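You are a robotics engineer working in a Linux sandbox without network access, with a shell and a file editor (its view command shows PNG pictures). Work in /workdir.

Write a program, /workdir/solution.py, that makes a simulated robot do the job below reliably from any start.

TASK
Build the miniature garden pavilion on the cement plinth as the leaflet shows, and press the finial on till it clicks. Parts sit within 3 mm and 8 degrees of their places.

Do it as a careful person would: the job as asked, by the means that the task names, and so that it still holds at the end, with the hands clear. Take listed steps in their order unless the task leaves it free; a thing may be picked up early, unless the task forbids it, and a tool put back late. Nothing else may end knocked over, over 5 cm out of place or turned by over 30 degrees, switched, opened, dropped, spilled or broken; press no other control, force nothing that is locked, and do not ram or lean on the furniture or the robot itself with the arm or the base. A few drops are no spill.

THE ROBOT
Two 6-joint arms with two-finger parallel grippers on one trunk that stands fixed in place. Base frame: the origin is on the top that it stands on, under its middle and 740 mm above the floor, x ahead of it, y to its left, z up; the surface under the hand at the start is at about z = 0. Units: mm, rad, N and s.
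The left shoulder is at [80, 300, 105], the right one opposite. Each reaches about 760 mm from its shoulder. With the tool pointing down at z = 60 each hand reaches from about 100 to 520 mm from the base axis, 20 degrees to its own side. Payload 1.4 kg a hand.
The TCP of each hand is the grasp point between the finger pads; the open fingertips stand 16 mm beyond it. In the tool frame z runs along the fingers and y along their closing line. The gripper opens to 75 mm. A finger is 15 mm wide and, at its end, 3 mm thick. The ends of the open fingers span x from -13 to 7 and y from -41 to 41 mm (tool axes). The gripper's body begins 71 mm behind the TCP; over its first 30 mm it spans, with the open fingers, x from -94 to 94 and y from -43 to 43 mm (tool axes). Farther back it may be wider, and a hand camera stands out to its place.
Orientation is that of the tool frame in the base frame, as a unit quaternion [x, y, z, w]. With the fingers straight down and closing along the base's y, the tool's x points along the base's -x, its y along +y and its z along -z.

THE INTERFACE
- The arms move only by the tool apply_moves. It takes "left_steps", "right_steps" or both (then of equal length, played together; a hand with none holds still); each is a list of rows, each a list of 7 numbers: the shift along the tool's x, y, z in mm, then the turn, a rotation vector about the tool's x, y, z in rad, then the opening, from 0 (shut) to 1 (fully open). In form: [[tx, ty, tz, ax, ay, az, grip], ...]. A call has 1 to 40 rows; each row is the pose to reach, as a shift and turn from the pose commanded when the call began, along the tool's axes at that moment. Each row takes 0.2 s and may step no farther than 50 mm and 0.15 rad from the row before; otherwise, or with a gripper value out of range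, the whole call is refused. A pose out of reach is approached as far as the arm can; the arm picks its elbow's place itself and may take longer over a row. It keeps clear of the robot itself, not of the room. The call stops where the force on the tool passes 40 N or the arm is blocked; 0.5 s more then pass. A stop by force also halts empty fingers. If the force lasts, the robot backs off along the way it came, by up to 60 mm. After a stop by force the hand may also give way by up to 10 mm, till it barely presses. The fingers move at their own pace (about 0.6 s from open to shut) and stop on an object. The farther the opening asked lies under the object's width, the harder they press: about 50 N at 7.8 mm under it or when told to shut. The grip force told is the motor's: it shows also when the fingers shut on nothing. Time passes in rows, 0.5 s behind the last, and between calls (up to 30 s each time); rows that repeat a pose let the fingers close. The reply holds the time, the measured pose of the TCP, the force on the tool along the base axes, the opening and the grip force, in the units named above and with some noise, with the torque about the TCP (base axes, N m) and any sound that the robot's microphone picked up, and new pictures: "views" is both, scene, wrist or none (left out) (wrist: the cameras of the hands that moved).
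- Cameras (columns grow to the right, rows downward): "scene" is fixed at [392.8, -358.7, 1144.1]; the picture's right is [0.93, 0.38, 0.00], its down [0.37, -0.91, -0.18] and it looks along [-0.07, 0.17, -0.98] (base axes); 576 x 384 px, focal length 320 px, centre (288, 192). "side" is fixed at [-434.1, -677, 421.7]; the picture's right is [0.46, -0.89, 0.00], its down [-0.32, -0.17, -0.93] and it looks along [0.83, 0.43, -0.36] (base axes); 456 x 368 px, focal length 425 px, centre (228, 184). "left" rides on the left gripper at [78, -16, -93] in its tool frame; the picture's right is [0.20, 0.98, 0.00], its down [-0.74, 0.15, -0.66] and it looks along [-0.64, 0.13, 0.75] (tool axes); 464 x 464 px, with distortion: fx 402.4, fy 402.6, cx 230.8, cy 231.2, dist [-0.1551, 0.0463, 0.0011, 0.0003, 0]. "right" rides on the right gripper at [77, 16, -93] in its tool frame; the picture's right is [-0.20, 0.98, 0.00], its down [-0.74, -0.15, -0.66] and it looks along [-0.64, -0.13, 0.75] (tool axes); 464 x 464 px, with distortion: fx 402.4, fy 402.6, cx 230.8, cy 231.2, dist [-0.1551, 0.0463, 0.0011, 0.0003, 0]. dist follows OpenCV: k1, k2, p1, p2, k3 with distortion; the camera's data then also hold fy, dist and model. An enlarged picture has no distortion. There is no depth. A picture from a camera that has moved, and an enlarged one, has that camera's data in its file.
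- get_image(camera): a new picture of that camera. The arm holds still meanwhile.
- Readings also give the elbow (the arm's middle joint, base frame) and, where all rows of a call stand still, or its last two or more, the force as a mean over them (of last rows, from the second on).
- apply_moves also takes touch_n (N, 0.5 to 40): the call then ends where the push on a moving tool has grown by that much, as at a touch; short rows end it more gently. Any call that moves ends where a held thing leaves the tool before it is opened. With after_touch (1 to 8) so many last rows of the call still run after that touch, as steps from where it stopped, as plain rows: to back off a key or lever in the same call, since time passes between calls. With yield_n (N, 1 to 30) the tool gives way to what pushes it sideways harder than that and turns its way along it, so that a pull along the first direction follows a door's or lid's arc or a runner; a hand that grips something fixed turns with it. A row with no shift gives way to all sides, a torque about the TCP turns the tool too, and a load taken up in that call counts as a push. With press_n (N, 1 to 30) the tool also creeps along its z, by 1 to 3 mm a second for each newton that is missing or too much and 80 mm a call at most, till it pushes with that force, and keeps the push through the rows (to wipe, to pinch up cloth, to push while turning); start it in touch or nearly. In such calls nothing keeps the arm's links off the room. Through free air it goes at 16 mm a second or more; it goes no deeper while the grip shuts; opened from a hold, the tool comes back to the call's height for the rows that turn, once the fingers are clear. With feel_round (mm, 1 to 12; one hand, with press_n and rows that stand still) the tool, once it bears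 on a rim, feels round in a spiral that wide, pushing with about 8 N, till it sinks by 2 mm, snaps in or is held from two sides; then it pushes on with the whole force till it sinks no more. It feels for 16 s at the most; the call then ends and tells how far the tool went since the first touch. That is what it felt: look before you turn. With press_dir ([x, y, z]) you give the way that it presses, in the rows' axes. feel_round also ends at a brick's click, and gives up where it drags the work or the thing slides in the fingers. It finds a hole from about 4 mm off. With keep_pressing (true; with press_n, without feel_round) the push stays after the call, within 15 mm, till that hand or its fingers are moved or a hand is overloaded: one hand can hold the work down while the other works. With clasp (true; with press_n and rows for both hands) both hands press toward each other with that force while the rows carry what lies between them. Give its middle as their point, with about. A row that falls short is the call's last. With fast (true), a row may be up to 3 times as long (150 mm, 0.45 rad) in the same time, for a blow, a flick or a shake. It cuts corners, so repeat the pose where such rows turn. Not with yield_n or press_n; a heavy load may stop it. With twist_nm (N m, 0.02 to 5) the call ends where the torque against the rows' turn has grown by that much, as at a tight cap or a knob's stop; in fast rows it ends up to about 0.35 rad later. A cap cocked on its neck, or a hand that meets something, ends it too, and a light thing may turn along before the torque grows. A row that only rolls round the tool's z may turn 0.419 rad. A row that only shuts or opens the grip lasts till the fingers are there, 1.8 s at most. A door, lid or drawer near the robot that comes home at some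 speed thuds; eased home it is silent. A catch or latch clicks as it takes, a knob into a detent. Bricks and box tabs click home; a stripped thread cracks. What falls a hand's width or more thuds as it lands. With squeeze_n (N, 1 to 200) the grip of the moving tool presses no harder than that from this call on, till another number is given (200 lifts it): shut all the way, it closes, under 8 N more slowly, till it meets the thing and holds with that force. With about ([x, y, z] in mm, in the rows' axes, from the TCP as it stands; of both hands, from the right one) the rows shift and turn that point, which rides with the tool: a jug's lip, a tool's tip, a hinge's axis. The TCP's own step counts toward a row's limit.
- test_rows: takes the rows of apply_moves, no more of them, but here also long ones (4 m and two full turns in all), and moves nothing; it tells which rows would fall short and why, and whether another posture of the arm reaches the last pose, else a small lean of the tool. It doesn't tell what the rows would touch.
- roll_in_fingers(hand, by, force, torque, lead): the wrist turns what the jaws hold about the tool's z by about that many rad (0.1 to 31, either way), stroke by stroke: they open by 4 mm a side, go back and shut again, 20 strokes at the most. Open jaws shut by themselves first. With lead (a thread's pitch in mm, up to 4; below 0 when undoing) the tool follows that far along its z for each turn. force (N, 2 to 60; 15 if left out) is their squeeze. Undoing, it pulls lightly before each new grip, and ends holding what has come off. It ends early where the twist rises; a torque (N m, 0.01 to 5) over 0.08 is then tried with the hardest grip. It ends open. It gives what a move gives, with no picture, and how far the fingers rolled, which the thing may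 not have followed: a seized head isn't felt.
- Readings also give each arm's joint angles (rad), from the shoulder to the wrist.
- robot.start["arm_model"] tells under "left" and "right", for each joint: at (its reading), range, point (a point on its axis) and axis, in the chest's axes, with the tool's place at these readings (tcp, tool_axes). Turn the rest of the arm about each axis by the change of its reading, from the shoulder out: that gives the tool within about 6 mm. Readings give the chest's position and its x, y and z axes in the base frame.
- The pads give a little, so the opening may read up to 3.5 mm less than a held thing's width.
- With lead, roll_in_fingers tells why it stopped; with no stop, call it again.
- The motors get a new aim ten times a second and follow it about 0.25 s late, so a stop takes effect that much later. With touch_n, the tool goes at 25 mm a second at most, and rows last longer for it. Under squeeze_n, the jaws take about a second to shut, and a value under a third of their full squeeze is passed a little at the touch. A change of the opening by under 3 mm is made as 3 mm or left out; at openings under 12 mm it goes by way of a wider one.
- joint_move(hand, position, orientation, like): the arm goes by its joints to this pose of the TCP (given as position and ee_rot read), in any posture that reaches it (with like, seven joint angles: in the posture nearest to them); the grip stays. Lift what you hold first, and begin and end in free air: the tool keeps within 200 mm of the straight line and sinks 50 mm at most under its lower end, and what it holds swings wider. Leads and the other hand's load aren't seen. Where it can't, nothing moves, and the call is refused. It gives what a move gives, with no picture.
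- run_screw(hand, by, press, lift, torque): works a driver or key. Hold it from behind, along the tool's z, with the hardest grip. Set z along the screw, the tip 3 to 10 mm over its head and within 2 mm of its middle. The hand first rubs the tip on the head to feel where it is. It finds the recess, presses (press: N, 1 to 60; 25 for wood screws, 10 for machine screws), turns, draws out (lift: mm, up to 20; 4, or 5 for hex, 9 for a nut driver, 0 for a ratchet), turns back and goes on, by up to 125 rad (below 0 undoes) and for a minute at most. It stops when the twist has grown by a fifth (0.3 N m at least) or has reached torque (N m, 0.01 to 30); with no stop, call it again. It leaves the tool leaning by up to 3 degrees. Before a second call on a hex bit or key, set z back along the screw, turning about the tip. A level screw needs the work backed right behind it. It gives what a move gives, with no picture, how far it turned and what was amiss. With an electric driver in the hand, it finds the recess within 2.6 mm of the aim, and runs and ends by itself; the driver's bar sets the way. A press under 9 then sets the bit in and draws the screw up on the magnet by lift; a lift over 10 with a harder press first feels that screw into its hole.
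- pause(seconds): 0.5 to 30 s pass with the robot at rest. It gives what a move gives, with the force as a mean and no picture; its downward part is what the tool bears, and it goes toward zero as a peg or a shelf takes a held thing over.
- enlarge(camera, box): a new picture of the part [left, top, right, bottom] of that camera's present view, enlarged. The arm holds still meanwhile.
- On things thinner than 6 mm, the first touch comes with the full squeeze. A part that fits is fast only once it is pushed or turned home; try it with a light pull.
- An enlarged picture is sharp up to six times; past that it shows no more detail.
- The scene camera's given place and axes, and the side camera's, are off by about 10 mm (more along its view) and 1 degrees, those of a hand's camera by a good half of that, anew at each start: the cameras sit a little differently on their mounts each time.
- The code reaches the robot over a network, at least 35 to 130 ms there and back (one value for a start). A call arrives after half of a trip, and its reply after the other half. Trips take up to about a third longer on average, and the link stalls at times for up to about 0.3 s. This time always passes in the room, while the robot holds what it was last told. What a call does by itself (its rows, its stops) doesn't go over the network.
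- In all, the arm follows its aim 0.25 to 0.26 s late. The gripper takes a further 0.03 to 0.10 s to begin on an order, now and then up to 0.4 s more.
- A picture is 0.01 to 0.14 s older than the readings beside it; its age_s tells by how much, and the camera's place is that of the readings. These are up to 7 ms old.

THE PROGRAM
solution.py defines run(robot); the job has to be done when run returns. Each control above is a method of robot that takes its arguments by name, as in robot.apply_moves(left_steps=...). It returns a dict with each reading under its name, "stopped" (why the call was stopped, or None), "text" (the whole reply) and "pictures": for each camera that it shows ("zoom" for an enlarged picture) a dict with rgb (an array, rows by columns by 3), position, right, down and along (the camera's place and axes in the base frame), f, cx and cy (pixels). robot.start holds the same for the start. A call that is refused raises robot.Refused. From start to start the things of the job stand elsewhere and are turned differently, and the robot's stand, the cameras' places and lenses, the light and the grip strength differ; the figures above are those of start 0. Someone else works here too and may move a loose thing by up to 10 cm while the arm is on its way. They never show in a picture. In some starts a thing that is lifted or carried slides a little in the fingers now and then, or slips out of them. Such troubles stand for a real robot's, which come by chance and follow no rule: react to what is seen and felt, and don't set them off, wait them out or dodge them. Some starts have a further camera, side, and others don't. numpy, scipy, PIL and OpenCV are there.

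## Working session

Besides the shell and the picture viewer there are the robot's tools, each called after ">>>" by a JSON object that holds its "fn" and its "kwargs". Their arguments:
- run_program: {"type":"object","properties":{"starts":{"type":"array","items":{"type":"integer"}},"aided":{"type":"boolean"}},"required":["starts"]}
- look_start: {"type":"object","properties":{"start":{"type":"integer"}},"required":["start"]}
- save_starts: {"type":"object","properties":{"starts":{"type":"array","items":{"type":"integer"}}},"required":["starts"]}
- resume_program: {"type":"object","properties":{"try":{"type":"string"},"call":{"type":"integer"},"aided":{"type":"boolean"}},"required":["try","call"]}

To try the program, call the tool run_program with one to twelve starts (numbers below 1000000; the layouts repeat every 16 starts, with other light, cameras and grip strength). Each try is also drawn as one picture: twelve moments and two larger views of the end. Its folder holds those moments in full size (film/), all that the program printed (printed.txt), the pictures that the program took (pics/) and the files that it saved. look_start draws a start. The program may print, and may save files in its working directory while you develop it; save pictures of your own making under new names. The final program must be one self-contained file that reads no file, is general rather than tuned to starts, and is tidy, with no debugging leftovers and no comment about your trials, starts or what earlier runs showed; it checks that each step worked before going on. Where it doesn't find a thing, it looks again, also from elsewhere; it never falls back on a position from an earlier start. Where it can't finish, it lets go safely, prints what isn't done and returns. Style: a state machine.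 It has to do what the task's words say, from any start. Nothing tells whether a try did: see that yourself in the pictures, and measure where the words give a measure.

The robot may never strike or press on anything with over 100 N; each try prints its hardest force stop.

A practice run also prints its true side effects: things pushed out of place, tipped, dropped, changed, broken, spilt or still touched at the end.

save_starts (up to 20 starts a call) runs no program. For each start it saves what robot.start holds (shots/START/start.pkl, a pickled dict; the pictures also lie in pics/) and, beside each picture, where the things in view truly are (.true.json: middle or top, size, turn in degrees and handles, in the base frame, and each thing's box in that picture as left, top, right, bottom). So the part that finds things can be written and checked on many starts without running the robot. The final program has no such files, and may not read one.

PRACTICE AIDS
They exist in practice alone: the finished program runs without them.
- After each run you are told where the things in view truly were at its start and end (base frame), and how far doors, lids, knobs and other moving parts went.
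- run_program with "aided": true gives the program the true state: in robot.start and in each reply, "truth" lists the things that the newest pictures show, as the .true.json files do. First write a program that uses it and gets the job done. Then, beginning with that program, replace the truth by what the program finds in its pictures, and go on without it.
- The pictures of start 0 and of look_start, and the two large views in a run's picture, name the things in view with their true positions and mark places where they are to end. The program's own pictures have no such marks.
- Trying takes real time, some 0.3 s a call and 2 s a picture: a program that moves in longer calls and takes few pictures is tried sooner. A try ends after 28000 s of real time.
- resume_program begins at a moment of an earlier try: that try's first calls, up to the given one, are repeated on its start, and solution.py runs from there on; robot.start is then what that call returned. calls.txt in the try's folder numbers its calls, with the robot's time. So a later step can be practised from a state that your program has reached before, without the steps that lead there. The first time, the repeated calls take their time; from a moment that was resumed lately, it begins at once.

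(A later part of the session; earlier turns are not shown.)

```bash
cd /workdir; cat src/00*.py src/10*.py src/20*.py src/25*.py
```

```text
from functools import cached_property, lru_cache

import cv2
import numpy as np
from scipy.spatial import ConvexHull
from scipy.spatial.transform import Rotation

# ----------------------------------------------------------------------------
# Poses: 4x4 matrices, mm and rad. A small change of pose is (shift, turn).
# ----------------------------------------------------------------------------

X, Y, Z = np.eye(3)
DEG = np.pi / 180


def turn(vector):
    return cv2.Rodrigues(np.asarray(vector, float))[0]


def turn_vector(R):
    return Rotation.from_matrix(R).as_rotvec()


def spin(axis, angles):
    """Rotations about one unit axis, for any array of angles."""
    K, a = np.cross(np.eye(3), axis), np.asarray(angles, float)[..., None, None]
    return np.eye(3) + np.sin(a) * K + (1 - np.cos(a)) * (K @ K)


def nearest_rotation(M):
    u, _, vt = np.linalg.svd(M)
    return u @ vt


def pose(R=np.eye(3), p=(0, 0, 0)):
    T = np.zeros(np.broadcast_shapes(np.shape(R)[:-2], np.shape(p)[:-1]) + (4, 4))
    T[..., :3, :3], T[..., :3, 3], T[..., 3, 3] = R, p, 1
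    return T


def flat_pose(x, y, z=0.0, yaw=0.0):
    return pose(spin(Z, yaw), (x, y, z))


def inverse(T):
    return pose(T[:3, :3].T, -T[:3, :3].T @ T[:3, 3])


def carry(T, points):
    moved = np.asarray(points, float) @ np.swapaxes(T[..., :3, :3], -1, -2)
    return moved + (T[:3, 3] if T.ndim == 2 else T[..., None, :3, 3])


def nudge(T, change):
    return T @ pose(turn(change[3:]), change[:3])


def gap(A, B):
    """The change, along A's axes, that takes A to B."""
    D = inverse(A) @ B
    return np.r_[D[:3, 3], turn_vector(D[:3, :3])]


def shifted(T, by):
    return pose(T[..., :3, :3], T[..., :3, 3] + by)


def yaw_of(T):
    return np.arctan2(T[1, 0] - T[0, 1], T[0, 0] + T[1, 1])


def lean_of(T):
    return np.arccos(np.clip(T[2, 2], -1, 1))


def length(v):
    return float(np.linalg.norm(v))


def unit(v):
    return np.asarray(v, float) / max(length(v), 1e-9)


def wrapped(angle):
    return (angle + np.pi) % (2 * np.pi) - np.pi


def adjoint(T):
    A = np.zeros((6, 6))
    A[:3, :3] = A[3:, 3:] = T[:3, :3]
    A[:3, 3:] = np.cross(T[:3, 3], T[:3, :3].T).T
    return A


def spread(shift, degrees):
    """A pose's covariance from standard deviations; each argument is one number or three."""
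    return np.diag(np.r_[np.ones(3) * shift, np.ones(3) * degrees * DEG] ** 2)


def in_axes(R, covariance):
    """A covariance given along outer axes, for a frame that is turned by R against them."""
    A = adjoint(pose(R.T))
    return A @ covariance @ A.T



# ----------------------------------------------------------------------------
# Shapes: convex solids that fill space, and the edges that a camera sees.
# ----------------------------------------------------------------------------

def rectangle(width, depth, x=0.0, y=0.0):
    return np.array([[-1, -1], [1, -1], [1, 1], [-1, 1]]) * [width / 2, depth / 2] + [x, y]


def square(width, x=0.0, y=0.0):
    return rectangle(width, width, x, y)


def circle(radius, x=0.0, y=0.0, n=32):
    a = np.arange(n) * 2 * np.pi / n
    return np.c_[x + radius * np.cos(a), y + radius * np.sin(a)]


def at_height(outline, z):
    return np.c_[outline, np.full(len(outline), float(z))]


class Shape:
    def __init__(self):
        self.solids, self.lines, self.flanks = [], [], []

    def solid(self, *corners):
        self.solids.append(np.vstack(corners).astype(float))
        return self

    def stroke(self, points):
        self.lines += list(zip(points, points[1:]))
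        return self

    def rim(self, outline, z):
        return self.stroke(at_height(np.vstack([outline, outline[:1]]), z))

    def loft(self, low, z0, high, z1, foot=True, top=True, sides=True):
        A, B = at_height(low, z0), at_height(high, z1)
        for outline, z in [(low, z0)] * foot + [(high, z1)] * top:
            self.rim(outline, z)
        self.lines += list(zip(A, B)) * sides
        return self.solid(A, B)

    def block(self, outline, z0, z1, **edges):
        return self.loft(outline, z0, outline, z1, **edges)

    def filler(self, outline, z0, z1):
        return self.block(outline, z0, z1, foot=False, top=False, sides=False)

    def lathe(self, profile, rims):
        """A body turned about z, from (radius, height) pairs; rims: the pairs that show as circles."""
        for (r0, z0), (r1, z1) in zip(profile, profile[1:]):
            if z1 > z0:
                self.solid(at_height(circle(r0, n=16), z0), at_height(circle(r1, n=16), z1))
                self.flanks.append((r0, z0, r1, z1))
        for k in rims:
            self.rim(circle(profile[k][0]), profile[k][1])
        return self

    @cached_property
    def corners(self):
        return np.vstack(self.solids)

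    @cached_property
    def middle(self):
        return (self.corners.min(0) + self.corners.max(0)) / 2

    @cached_property
    def radius(self):
        return np.linalg.norm(self.corners - self.middle, axis=1).max()

    @cached_property
    def faces(self):
        """Each solid's face planes."""
        planes = [ConvexHull(corners).equations for corners in self.solids]
        return [p[np.unique(p.round(3), axis=0, return_index=True)[1]] for p in planes]

    @cached_property
    def _packed(self):
        return np.vstack(self.faces), np.cumsum([0] + [len(f) for f in self.faces[:-1]])

    @cached_property
    def skin(self):
        """Points spread evenly over the surface."""
        random = np.random.default_rng(0)
        tiles = np.vstack([corners[ConvexHull(corners).simplices] for corners in self.solids])
        area = np.linalg.norm(np.cross(tiles[:, 1] - tiles[:, 0], tiles[:, 2] - tiles[:, 0]), axis=1)
        chosen = tiles[random.choice(len(tiles), 300, p=area / area.sum())]
        return np.einsum("nk,nkj->nj", random.dirichlet(np.ones(3), len(chosen)), chosen)

    def edges(self, eye):
        """The fixed edges, and the outlines of round flanks as seen from eye."""
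        lines = list(self.lines)
        away, bearing = max(np.hypot(*eye[:2]), 1e-6), np.arctan2(eye[1], eye[0])
        for r0, z0, r1, z1 in self.flanks:
            cosine = (r0 + (r1 - r0) / (z1 - z0) * (eye[2] - z0)) / away
            for side in (-1, 1) if abs(cosine) < 1 else ():
                a = bearing + side * np.arccos(cosine)
                lines.append(([r0 * np.cos(a), r0 * np.sin(a), z0], [r1 * np.cos(a), r1 * np.sin(a), z1]))
        return np.array(lines, float).reshape(-1, 2, 3)

    def hides(self, points, eye, grow=-0.12):
        planes, first = self._packed
        out = points @ planes[:, :3].T + planes[:, 3] - grow
        rate = (eye - points) @ planes[:, :3].T + 1e-12
        cross = -out / rate
        enter = np.maximum.reduceat(np.where(rate < 0, cross, 0), first, axis=1)
        leave = np.minimum.reduceat(np.where(rate > 0, cross, 1), first, axis=1)
        return (np.maximum(enter, 0) < np.minimum(leave, 1)).any(1)


class Balls:
    """Something that only ever hides other things."""

    def __init__(self, centres, radius):
        self.centres, self.radius = centres, radius

    def hides(self, points, eye, grow=0.0):
        rays, to = points - eye, self.centres - eye
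        share = np.clip(rays @ to.T / (rays ** 2).sum(1)[:, None], 0, 1)
        return (np.linalg.norm(rays[:, None] * share[..., None] - to, axis=2) < self.radius + grow).any(1)


# ----------------------------------------------------------------------------
# The kit, and the leaflet's steps. Each thing's origin is under its middle;
# the plinth's is under the middle of the posts, with the step toward -y.
# ----------------------------------------------------------------------------

CORNERS = square(100)
TIER = 30.0


def plinth_shape():
    shape = Shape().block(rectangle(164, 194, 0, -15), 0, 14.5).block(square(136), 14.5, TIER)
    for x, y in CORNERS:
        shape.rim(square(17, x, y), TIER)
    for radius, x, y in (8.6, -29, -14), (8.6, 29, -14), (10.6, 0, 4):
        shape.rim(circle(radius, x, y), TIER)
    return shape.rim(rectangle(47.6, 33.2, 0, -87.2), 14.5)


def step_shape():
    shape = Shape().filler(rectangle(46, 32), 0, 12).filler(rectangle(46, 18, 0, 7), 12, 20)
    profile = np.array([(-16, 1), (-16, 12), (-2, 12), (-2, 20), (16, 20), (16, 1), (-16, 1)])
    ends = [np.c_[np.full(len(profile), x), profile] for x in (-23, 23)]
    shape.lines += list(zip(*ends))[:-1]
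    return shape.stroke(ends[0]).stroke(ends[1])


def post_shape():
    shape = Shape().block(square(16), 1, 12, top=False, sides=False).filler(square(14), 0, 1).filler(square(8), 12, 88)
    for x, y in square(2):
        shape.filler(square(5.5, 5.25 * x, 5.25 * y), 12, 91)
        shape.stroke(np.array([(8 * x, 8 * y, 1), (8 * x, 8 * y, 91)]))
        shape.stroke(np.array([(8 * x, 2.5 * y, 12), (8 * x, 2.5 * y, 91), (8 * x, 8 * y, 91),
                               (2.5 * x, 8 * y, 91), (2.5 * x, 8 * y, 12)]))
    return shape.lathe([(3.3, 88), (3.3, 98), (1.7, 100)], [2])


def frame_shape():
    shape = Shape()
    for width in 118, 84:
        shape.rim(square(width), 0).rim(square(width), 12)
        shape.lines += list(zip(at_height(square(width), 0), at_height(square(width), 12)))
    for side in -50.5, 50.5:
        shape.filler(rectangle(118, 17, 0, side), 0, 12).filler(rectangle(17, 118, side, 0), 0, 12)
    for x, y in CORNERS:
        shape.rim(circle(4, x, y, 16), 12)
    return shape


def large_roof_shape():
    shape = Shape().block(square(82.8), 2, 8, top=False).filler(square(79), 0, 2).block(square(156), 8, 12)
    shape.loft(square(156), 12, square(90), 22, False, False, False).loft(square(90), 22, square(30), 41, False, False, False)
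    return shape.block(square(30), 41, 62.6, foot=False).filler(square(27.2), 62.6, 64)


def small_roof_shape():
    shape = Shape().block(square(86), 0, 4).loft(square(86), 4, square(17.6), 25.5, False, False, False)
    return shape.lathe([(8, 25.5), (8, 40), (2.37, 40), (2.37, 47.5), (1.1, 49)], [0, 1])


def finial_shape():
    return Shape().lathe([(7.5, 0), (7.5, 10.4), (4.4, 13.5), (6.5, 16.6), (0.7, 27)], [0, 1, 3])


def leaflet_shape():
    low, high = rectangle(420, 193), rectangle(420, 2, 0, 57)
    face = np.vstack([at_height(low[:2], 0), at_height(high[1::-1], 265), at_height(low[:1], 0)])
    return Shape().solid(at_height(low, 0), at_height(high, 265)).stroke(face)


class Colour:
    def __init__(self, hues, saturations, least_light=0):
        self.hues, self.saturations, self.least_light = hues, saturations, least_light

    def is_like(self, other):
        return all(a[0] < b[1] and b[0] < a[1] for a, b in ((self.hues, other.hues), (self.saturations, other.saturations)))

    def mask(self, view):
        hue, saturation, light = view.colours
        return (((hue - self.hues[0]) % 360 <= self.hues[1] - self.hues[0]) & (light > self.least_light)
                & (saturation >= self.saturations[0]) & (saturation <= self.saturations[1]))


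TOP = Colour((197, 245), (0.12, 0.6))
GREY = Colour((0, 360), (0, 0.15), 65)
GREEN = Colour((140, 197), (0.25, 9))
RED = Colour((-20, 40), (0.22, 9))
ORANGE = Colour((15, 46), (0.38, 9))
BROWN = Colour((0, 55), (0.11, 0.55))
PINE = Colour((45, 80), (0.18, 9))
GOLD = Colour((62, 100), (0.3, 9))


class Kind:
    """turns: how often it looks the same in a turn about z (ROUND: always).
    holds: where it can be pinched, as the first arguments of Grasp.
    lying: the turns, in degrees, that take it from upright to the other ways in which it lies still."""

    def __init__(self, name, shape, colour, turns, holds=(), lying=()):
        self.name, self.shape, self.colour, self.turns, self.holds = name, shape, colour, turns, holds
        self.rests = [pose(turn(vector * DEG)) for vector in (0 * Z, *lying)]
        self.rests = [shifted(T, -np.r_[carry(T, shape.middle)[:2], carry(T, shape.corners)[:, 2].min()]) for T in self.rests]

    def equals(self, T):
        return T @ flat_pose(0, 0, 0, np.arange(self.turns) * 2 * np.pi / self.turns)

    def yaws(self, rest):
        """The turns on the top that are worth trying in a search; the leaflet faces the robot."""
        first, last = (-135, -40) if self is LEAFLET else (0, 360 / self.turns if lean_of(rest) < 0.1 else 360)
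        return np.arange(first, last, 15 if self.shape.radius < 60 else 7.5) * DEG


def nearest_equal(kind, T, near):
    """Of the poses in which a thing at T looks the same, the one that is turned least against near."""
    angle = yaw_of(inverse(T) @ near)
    step = 2 * np.pi / kind.turns
    return T @ flat_pose(0, 0, 0, angle if kind.turns == ROUND else round(angle / step) * step)


ROUND = 24
PLINTH = Kind("plinth", plinth_shape(), GREY, 1)
RACK = Kind("parts holder", Shape().block(rectangle(230, 130), 0, 18), PINE, 2)
LEAFLET = Kind("leaflet", leaflet_shape(), GREY, 1)
STEP = Kind("step block", step_shape(), GREY, 1,
            [(0, 7, z, way, 46, cost) for z, cost in ((12, 0), (15.5, 1)) for way in (90, -90)]
            + [(0, 7, 17.5, way, 18, 2) for way in (0, 180)] + [(0, 0, 8, way, 32, 1) for way in (0, 180)],
            [-90 * X, 90 * Y, -90 * Y])
STOOL = Kind("drum stool", Shape().lathe([(7.1, 0), (7.85, 0.7), (7.85, 23.6), (7.1, 25)], [1, 2, 3]), GREEN, ROUND,
             [(0, 0, 16, 0, 15.8, 0), (0, 0, 19.5, 0, 15.8, 0.7)], [90 * Y])
TABLE = Kind("miniature table", Shape().lathe([(10, 0), (10, 28), (15.6, 28), (15.6, 37)], [0, 2, 3]), GREY, ROUND,
             [(0, 0, 30, 0, 31.2, 0), (0, 0, 33, 0, 31.2, 0.7)], [79 * Y, 180 * Y])
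POST = Kind("grooved post", post_shape(), RED, 4,
            [(0, 0, z, 0, 16, cost) for z, cost in ((42, 0.3), (58, 0), (76, 0.6))], [90 * Y])
SCREEN = Kind("lattice screen", Shape().block(rectangle(90.4, 4), 0, 70), PINE, 2,
              [(x, 0, z, 0, 4, abs(x) / 60 + cost) for x in (-26, 0, 26) for z, cost in ((24, 0.3), (42, 0), (58, 0.2))], [90 * X])
RAILING = Kind("low railing", Shape().block(rectangle(90.4, 4), 0, 32), PINE, 2,
               [(x, 0, z, 0, 4, abs(x) / 60 + cost) for x in (-26, 0, 26) for z, cost in ((21, 0), (25, 0.3))], [90 * X])
FRAME = Kind("beam frame", frame_shape(), BROWN, 4,
             [(0, y, z, 0, 17, cost) for y in (-50.5, 50.5) for z, cost in ((6, 0), (8, 0.4), (9.5, 1.5))])
LARGE_ROOF = Kind("large roof", large_roof_shape(), ORANGE, 4, [(0, 0, 50, 0, 30, 0), (0, 0, 54, 0, 30, 0.5)])
SMALL_ROOF = Kind("small roof", small_roof_shape(), ORANGE, 4,
                  [(0, 0, z, way, 16, cost) for z, cost in ((32, 0), (35, 0.6)) for way in range(0, 90, 15)])
FINIAL = Kind("finial", finial_shape(), GOLD, ROUND, [(0, 0, 8.5, 0, 15, 0), (0, 0, 7.5, 90, 27, 2, 1), (0, 0, 7.5, -90, 27, 2, 1)], [97 * Y])


class Place:
    """A part's place; depth: how far it sinks from where it first meets its seat; on: the parts that make the seat."""

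    def __init__(self, kind, x, y, z, depth, on=None, degrees=0):
        self.kind, self.T, self.depth, self.on = kind, flat_pose(x, y, z, degrees * DEG), depth, on


LEAFLET_STEPS = [
    [Place(STEP, 0, -87.2, 7, 7.5)],
    [Place(STOOL, -29, -14, 18, 12), Place(STOOL, 29, -14, 18, 12), Place(TABLE, 0, 4, 18, 12)],
    [Place(POST, x, y, 18, 12) for x, y in CORNERS],
    [Place(SCREEN, 0, 50, TIER, 80, POST)],
    [Place(RAILING, x, 0, TIER, 80, POST, 90) for x in (-50, 50)],
    [Place(FRAME, 0, 0, 110, 8, POST)],
    [Place(LARGE_ROOF, 0, 0, 114, 8, FRAME)],
    [Place(SMALL_ROOF, 0, 0, 173, 5, LARGE_ROOF)],
    [Place(FINIAL, 0, 0, 213, 9, SMALL_ROOF)],
]
RACK_SLOTS = ([Place(POST, x, -45, 6, 12) for x in (-90, -30, 30, 90)]
              + [Place(RAILING, x, 5, 6, 12) for x in (-55, 55)] + [Place(SCREEN, 0, 47, 6, 12)])cat: 'src/00*.py': No such file or directory
```

```bash
cd /workdir; cat src/30*.py src/35*.py
```

```text
# ----------------------------------------------------------------------------
# What is known of all poses: one Kalman filter over a tree of frames.
# ----------------------------------------------------------------------------

class Frame:
    def __init__(self, belief, parent, local, covariance):
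        self.belief, self.block = belief, slice(len(belief.cov), len(belief.cov) + 6)
        belief.frames.append(self)
        belief.cov = np.pad(belief.cov, (0, 6))
        self.reset(parent, local, covariance)

    def reset(self, parent, local, covariance):
        self.parent, self.local = parent, local
        self.belief.cov[self.block] = self.belief.cov[:, self.block] = 0
        self.loosen(covariance)

    def loosen(self, covariance):
        self.belief.cov[self.block, self.block] += covariance

    def fade(self, keep, covariance):
        """Lets an offset that wanders with this covariance drift back toward nothing."""
        self.local = nudge(np.eye(4), keep * gap(np.eye(4), self.local))
        self.belief.cov[self.block] *= keep
        self.belief.cov[:, self.block] *= keep
        self.loosen((1 - keep ** 2) * covariance)

    def change(self, by):
        self.local = nudge(self.local, by)

    def own_rates(self):
        return np.eye(6)

    @property
    def T(self):
        return self.local if self.parent is None else self.parent.T @ self.local

    def rates(self, seen_from=None):
        """How the pose changes with the filter's state."""
        J = np.zeros((6, len(self.belief.cov)))
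        J[:, self.block] = self.own_rates()
        if self.parent is not None:
            J += adjoint(inverse(self.local)) @ self.parent.rates()
        if seen_from is not None:
            J -= adjoint(inverse(self.T) @ seen_from.T) @ seen_from.rates()
        return J

    def covariance(self, seen_from=None):
        J = self.rates(seen_from)
        return J @ self.belief.cov @ J.T + 1e-10 * np.eye(6)

    def hang_on(self, parent):
        """From now on the frame moves with another parent."""
        A = np.eye(len(self.belief.cov))
        A[self.block] = self.rates(parent)
        self.belief.cov = A @ self.belief.cov @ A.T
        self.parent, self.local = parent, self.T if parent is None else inverse(parent.T) @ self.T


class Belief:
    def __init__(self):
        self.frames, self.cov = [], np.zeros((0, 0))

    def learn(self, frame, seen_from, T, information, pull=np.zeros(6), floor=np.zeros((6, 6))):
        """Takes in a measurement of a pose, given as its information and gradient at T, plus a floor of noise."""
        total = np.zeros(len(self.cov))
        for _ in range(3):
            J = frame.rates(seen_from)
            now = frame.T if seen_from is None else inverse(seen_from.T) @ frame.T
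            cross = self.cov @ J.T
            gain = cross @ np.linalg.inv(np.eye(6) + information @ (floor + J @ cross))
            step = gain @ (pull + information @ (gap(now, T) + J @ total)) - total
            total += step
            for each in self.frames:
                each.change(step[each.block])
        self.cov = self.cov - gain @ information @ cross.T
        self.cov = (self.cov + self.cov.T) / 2


class Thing(Frame):
    """A thing of the job. place: where it has been built in; known: whether it is where it is believed to be;
    sunk: how far it has to be lifted straight up to come free."""

    def __init__(self, belief, kind):
        super().__init__(belief, None, np.eye(4), spread(0, 0))
        self.kind, self.shape, self.place, self.known, self.sunk = kind, kind.shape, None, False, 0

    @property
    def middle(self):
        return carry(self.T, self.shape.middle)


# ----------------------------------------------------------------------------
# Vision: a shape's pose is found by laying its edges on those of a picture.
# ----------------------------------------------------------------------------

def told_pose(picture):
    return pose(nearest_rotation(np.array([picture[k] for k in ("right", "down", "along")], float).T), picture["position"])


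class View:
    """A picture without distortion, taken from the frame camera."""
    MARGIN = 60

    def __init__(self, picture, camera):
        self.camera, self.f, self.centre = camera, picture["f"], np.array([picture["cx"], picture["cy"]]) - 0.5
        self.rgb = np.ascontiguousarray(picture["rgb"])
        self.size = np.array(self.rgb.shape[1::-1])
        self.image = cv2.GaussianBlur(np.log(self.rgb.astype(np.float32) + 25), (0, 0), 0.8)
        self.grain = float(np.median(np.linalg.norm(self.image[2::3, ::3] - self.image[:-2:3, ::3], axis=2))) / 2
        self._coarse, self._masks = {}, {}

    @cached_property
    def colours(self):
        """Each pixel's hue in degrees, its saturation and its brightness."""
        rgb = cv2.GaussianBlur(self.rgb.astype(np.float32), (0, 0), 0.8)
        red, green, blue = cv2.split(np.log(rgb + 8))
        saturation, hue = cv2.cartToPolar(red - green - 0.01, green - blue - 0.06, angleInDegrees=True)
        return hue, saturation, rgb[..., 1]

    def mask(self, colour):
        if colour not in self._masks:
            self._masks[colour] = colour.mask(self).astype(np.float32)
        return self._masks[colour]

    def project(self, points):
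        """The pixels of points that are given in the camera's frame."""
        return points[..., :2] / np.maximum(points[..., 2:], 1.0) * self.f + self.centre

    def at(self, image, points):
        """What an image of this view holds at these points of the room; 0 outside of it."""
        pixels = self.project(carry(inverse(self.camera.T), np.atleast_2d(points))).astype(np.float32)
        pixels = pixels.reshape(len(pixels), -1, 2)
        return cv2.remap(image, pixels, None, cv2.INTER_LINEAR).reshape(np.shape(points)[:-1])

    def contains(self, pixels, border=4):
        return ((pixels > border) & (pixels < self.size - 1 - border)).all(-1)

    def edge_offsets(self, pixels, normals, reach):
        """For each pixel: how far along its normal edges of the same direction lie, and how sure each is."""
        steps = np.arange(-reach - 2, reach + 3)
        along = normals[:, ::-1] * [1, -1]
        strips = []
        for side in -2, 0, 2:
            at = (pixels[:, None] + normals[:, None] * steps[:, None] + side * along[:, None]).astype(np.float32)
            strips.append(cv2.remap(self.image, at[..., 0], at[..., 1], cv2.INTER_LINEAR, borderMode=cv2.BORDER_REPLICATE))
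        mean = sum(strips) / 3
        across = np.linalg.norm(mean[:, 2:] - mean[:, :-2], axis=2) / 2
        lengthwise = np.linalg.norm(strips[2] - strips[0], axis=2)[:, 2:-2] / 4
        a, b, c = across[:, :-2], across[:, 1:-1], across[:, 2:]
        floor = 0.005 + 1.2 * self.grain
        peak = (b >= a) & (b > c) & (b > floor) & (lengthwise < 0.5 * b + self.grain)
        offsets = steps[2:-2] + np.clip(0.5 * (a - c) / np.minimum(a - 2 * b + c, -1e-9), -1, 1)
        return offsets, np.where(peak, np.minimum(np.sqrt(b / (5 * floor)), 1), 0)

    def coarse_edges(self, shrink):
        """Smooth maps of the edges in 12 directions, on a grid that is shrink pixels wide."""
        if shrink not in self._coarse:
            small = cv2.resize(self.image, None, fx=1 / shrink, fy=1 / shrink, interpolation=cv2.INTER_AREA)
            gx, gy = cv2.Sobel(small, cv2.CV_32F, 1, 0) / 8, cv2.Sobel(small, cv2.CV_32F, 0, 1) / 8
            maps = []
            for a in np.arange(12) * np.pi / 12:
                across = np.linalg.norm(gx * np.cos(a) + gy * np.sin(a), axis=2)
                along = np.linalg.norm(gy * np.cos(a) - gx * np.sin(a), axis=2)
                edge = np.sqrt(np.clip((across - 1.5 * along - 0.5 * self.grain) / 0.08, 0, 1))
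                maps.append(cv2.GaussianBlur(edge, (0, 0), 0.8) - 0.7 * cv2.GaussianBlur(edge, (0, 0), 4))
            self._coarse[shrink] = np.pad(np.array(maps, np.float32), [(0, 0)] + [(self.MARGIN, self.MARGIN)] * 2)
        return self._coarse[shrink]


class Sight:
    """A shape in a view. T: its pose in the camera's frame, expected with this covariance.
    beside, before: (shape, pose, halo) of what may hide it, in its own frame and in the camera's."""
    EDGE_NOISE = 1.5

    def __init__(self, view, shape, T, covariance, beside=(), before=()):
        self.view, self.shape, self.beside, self.before = view, shape, beside, before
        self.T, self.expected, self.covariance, self.firmness = T, T, covariance, np.linalg.inv(covariance)

    def showing(self, points):
        """Which of these points of the shape the camera can see."""
        back, seen = inverse(self.T), carry(self.T, points)
        keep = np.flatnonzero(self.view.contains(self.view.project(seen)) & (seen[:, 2] > 15))
        covers = [(self.shape, np.eye(4), -0.12), *self.beside] + [(s, back @ T, halo) for s, T, halo in self.before]
        for shape, T, halo in covers:
            into = inverse(T)
            keep = keep[~shape.hides(carry(into, points[keep]), carry(into, back[:3, 3]), halo)]
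        return keep

    def sample(self, step=5.0):
        """Spreads points over the edges that show."""
        lines = self.shape.edges(inverse(self.T)[:3, 3])
        ends = self.view.project(carry(self.T, lines))
        span = np.linalg.norm(ends[:, 1] - ends[:, 0], axis=1) + 1e-9
        marks = np.r_[0, np.cumsum(np.minimum(span, 1500) * (carry(self.T, lines)[..., 2] > 15).all(1))]
        at = np.arange(step / 2, marks[-1], step)
        line = np.searchsorted(marks, at) - 1
        points = lines[line, 0] + (lines[line, 1] - lines[line, 0]) * ((at - marks[line]) / np.diff(marks)[line])[:, None]
        keep = self.showing(points)
        self.points = points[keep]
        self.normals = ((ends[:, 1] - ends[:, 0]) / span[:, None])[line[keep], ::-1] * [-1, 1]
        return len(keep)

    def pixels(self):
        return self.view.project(carry(self.T, self.points))

    def rates(self, directions):
        """How the points move along these picture directions as the pose changes."""
        Q = carry(self.T, self.points)
        g = np.c_[directions, -(directions * Q[:, :2]).sum(1) / Q[:, 2]] * self.view.f / Q[:, 2:] @ self.T[:3, :3]
        return np.c_[g, np.cross(self.points, g)]

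    def refine(self, widths):
        """Fits the pose to ever nearer edges. support: the share of the shape's edges that the picture bears out."""
        self.support, self.information, self.pull = 0.0, np.zeros((6, 6)), np.zeros(6)
        for width in widths:
            if self.sample() < 6:
                return
            start, rows = self.pixels(), np.arange(len(self.points))
            offsets, sureness = self.view.edge_offsets(start, self.normals, int(2.5 * width) + 1)
            for last in False, False, False, False, True:
                left = offsets - ((self.pixels() - start) * self.normals).sum(1)[:, None]
                weights = sureness / (1 + (left / width) ** 2) ** 2
                best, J = weights.argmax(1), self.rates(self.normals)
                weighted = J.T * weights[rows, best] / max(self.EDGE_NOISE, width) ** 2
                self.information, self.pull = weighted @ J, weighted @ left[rows, best]
                if not last:
                    self.T = nudge(self.T, np.linalg.solve(self.information + self.firmness,
                                                           self.pull + self.firmness @ gap(self.T, self.expected)))
            self.support = float((sureness / (1 + (left / 1.6) ** 2) ** 2).max(1).mean())

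    @property
    def strain(self):
        off = gap(self.expected, self.T)
        return float(off @ self.firmness @ off)

    def shares(self, colour):
        """How much of what faces the camera is in sight, and how much of that has this colour."""
        skin = self.shape.skin
        seen = skin[self.showing(skin)]
        if len(seen) < 3:
            return 0.0, 0.0
        facing = (~self.shape.hides(skin, inverse(self.T)[:3, 3])).sum()
        return len(seen) / facing, float(self.view.at(self.view.mask(colour), carry(self.view.camera.T @ self.T, seen)).mean())

    def is_of(self, colour):
        """Whether the shape is there: by its edges alone, or by them and its colour."""
        return self.merit > 0.62 or self.merit > 0.45 and self.shares(colour)[1] > 0.2

    def apartness(self, colour):
        """How much of what lies right around the shape has another colour."""
        outline = cv2.convexHull(self.view.project(carry(self.T, self.shape.corners)).astype(np.int32))
        ring = cv2.fillConvexPoly(cv2.polylines(np.zeros(self.view.size[::-1], np.uint8), [outline], True, 1, 16), outline, 0)
        return 1 - cv2.mean(self.view.mask(colour), ring)[0]

    def guesses(self, draws):
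        """Poses that lay the shape's edges on edges of the picture, each with its score, the best first."""
        if self.sample(7.0) < 8:
            return []
        keep = np.linspace(0, len(self.points) - 1, min(len(self.points), 200)).astype(int)
        self.points, self.normals = self.points[keep], self.normals[keep]
        pixels, C = self.pixels(), self.covariance
        J = np.stack([self.rates(np.tile(d, (len(keep), 1))) for d in np.eye(2)], 1)
        slide = J.mean(0)
        S = slide @ C @ slide.T + np.eye(2)
        gain = C @ slide.T @ np.linalg.inv(S)
        shrink = 3 if np.ptp(pixels, axis=0).max() > 130 else 2
        reach = np.minimum(np.ceil(3 * np.sqrt(np.diag(S)) / shrink), View.MARGIN - 2).astype(int) + 1
        grid = np.stack(np.meshgrid(*[np.arange(-r, r + 1) for r in reach]), -1)
        unlikely = 0.004 * np.einsum("...i,ij,...j", grid * shrink, np.linalg.inv(S), grid * shrink)
        windows = np.lib.stride_tricks.sliding_window_view(self.view.coarse_edges(shrink), grid.shape[:2], axis=(1, 2))
        layer = np.round(np.arctan2(self.normals[:, 1], self.normals[:, 0]) * 12 / np.pi).astype(int) % 12
        random, root, found = np.random.default_rng(0), np.linalg.cholesky(C), []
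        for k in range(draws):
            later = k > draws // 2
            change = (found[k % 5][1] if later else 0) + root @ random.normal(size=6) * (0.4 if later else 1.1) * (k > 0)
            change -= gain @ slide @ change
            cells = np.round((pixels + J @ change + 0.5) / shrink - 0.5).astype(int) + View.MARGIN - reach
            cells = np.clip(cells, 0, np.array(windows.shape[2:0:-1]) - 1)
            score = windows[layer, cells[:, 1], cells[:, 0]].mean(0) - unlikely
            best = np.unravel_index(score.argmax(), score.shape)
            found = sorted(found + [(score[best], change + gain @ (grid[best] * shrink))], key=lambda each: -each[0])
        chosen = []
        for score, change in found:
            if all(((J @ (change - other)) ** 2).sum(1).mean() > 9 for _, other in chosen):
                chosen.append((score, change))
        return [(score, nudge(self.T, change)) for score, change in chosen]

    def blur(self):
        """By how many pixels the edges may lie off where they are expected."""
        J = self.rates(self.normals)
        return np.sqrt(np.einsum("ni,ij,nj->", J, self.covariance, J) / len(J))

    @property
    def merit(self):
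        return self.support * min(len(self.points) / 12, 1) - 0.003 * self.strain

    def search(self, count=3, draws=50):
        """Finds the pose, from as far as it may be."""
        if self.sample() >= 6 and self.blur() > 1.5:
            tried = []
            for self.T in [self.T] + [T for _, T in self.guesses(draws)[:count]]:
                self.refine((4.0, 2.2, 1.2))
                tried.append((self.merit, self.T))
            self.T = max(tried, key=lambda each: each[0])[1]
        self.refine((1.8, 1.2))
        return self


def mosaic(whole, tiles, zoom):
    """One sharp picture from enlarged tiles, each matched in brightness to the whole picture."""
    size = tuple(zoom * np.array(whole["rgb"].shape[1::-1]))
    plain = cv2.resize(whole["rgb"], size, interpolation=cv2.INTER_CUBIC)
    sharp = dict(whole, rgb=plain.copy(), **{key: whole[key] * zoom for key in ("f", "cx", "cy")})
    for tile in tiles:
        scale = sharp["f"] / tile["f"]
        M = np.c_[scale * np.eye(2), [sharp[c] - 0.5 - scale * (tile[c] - 0.5) for c in ("cx", "cy")]]
        laid = cv2.warpAffine(tile["rgb"], M, size, flags=cv2.INTER_CUBIC, borderMode=cv2.BORDER_REPLICATE)
        inside = cv2.warpAffine(np.ones(tile["rgb"].shape[:2], np.uint8), M, size, flags=cv2.INTER_NEAREST) > 0
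        gain = np.median((plain[inside][::7] + 1.0) / (laid[inside][::7] + 1.0))
        sharp["rgb"][inside] = np.clip(laid[inside] * gain, 0, 255)
    return sharp
```

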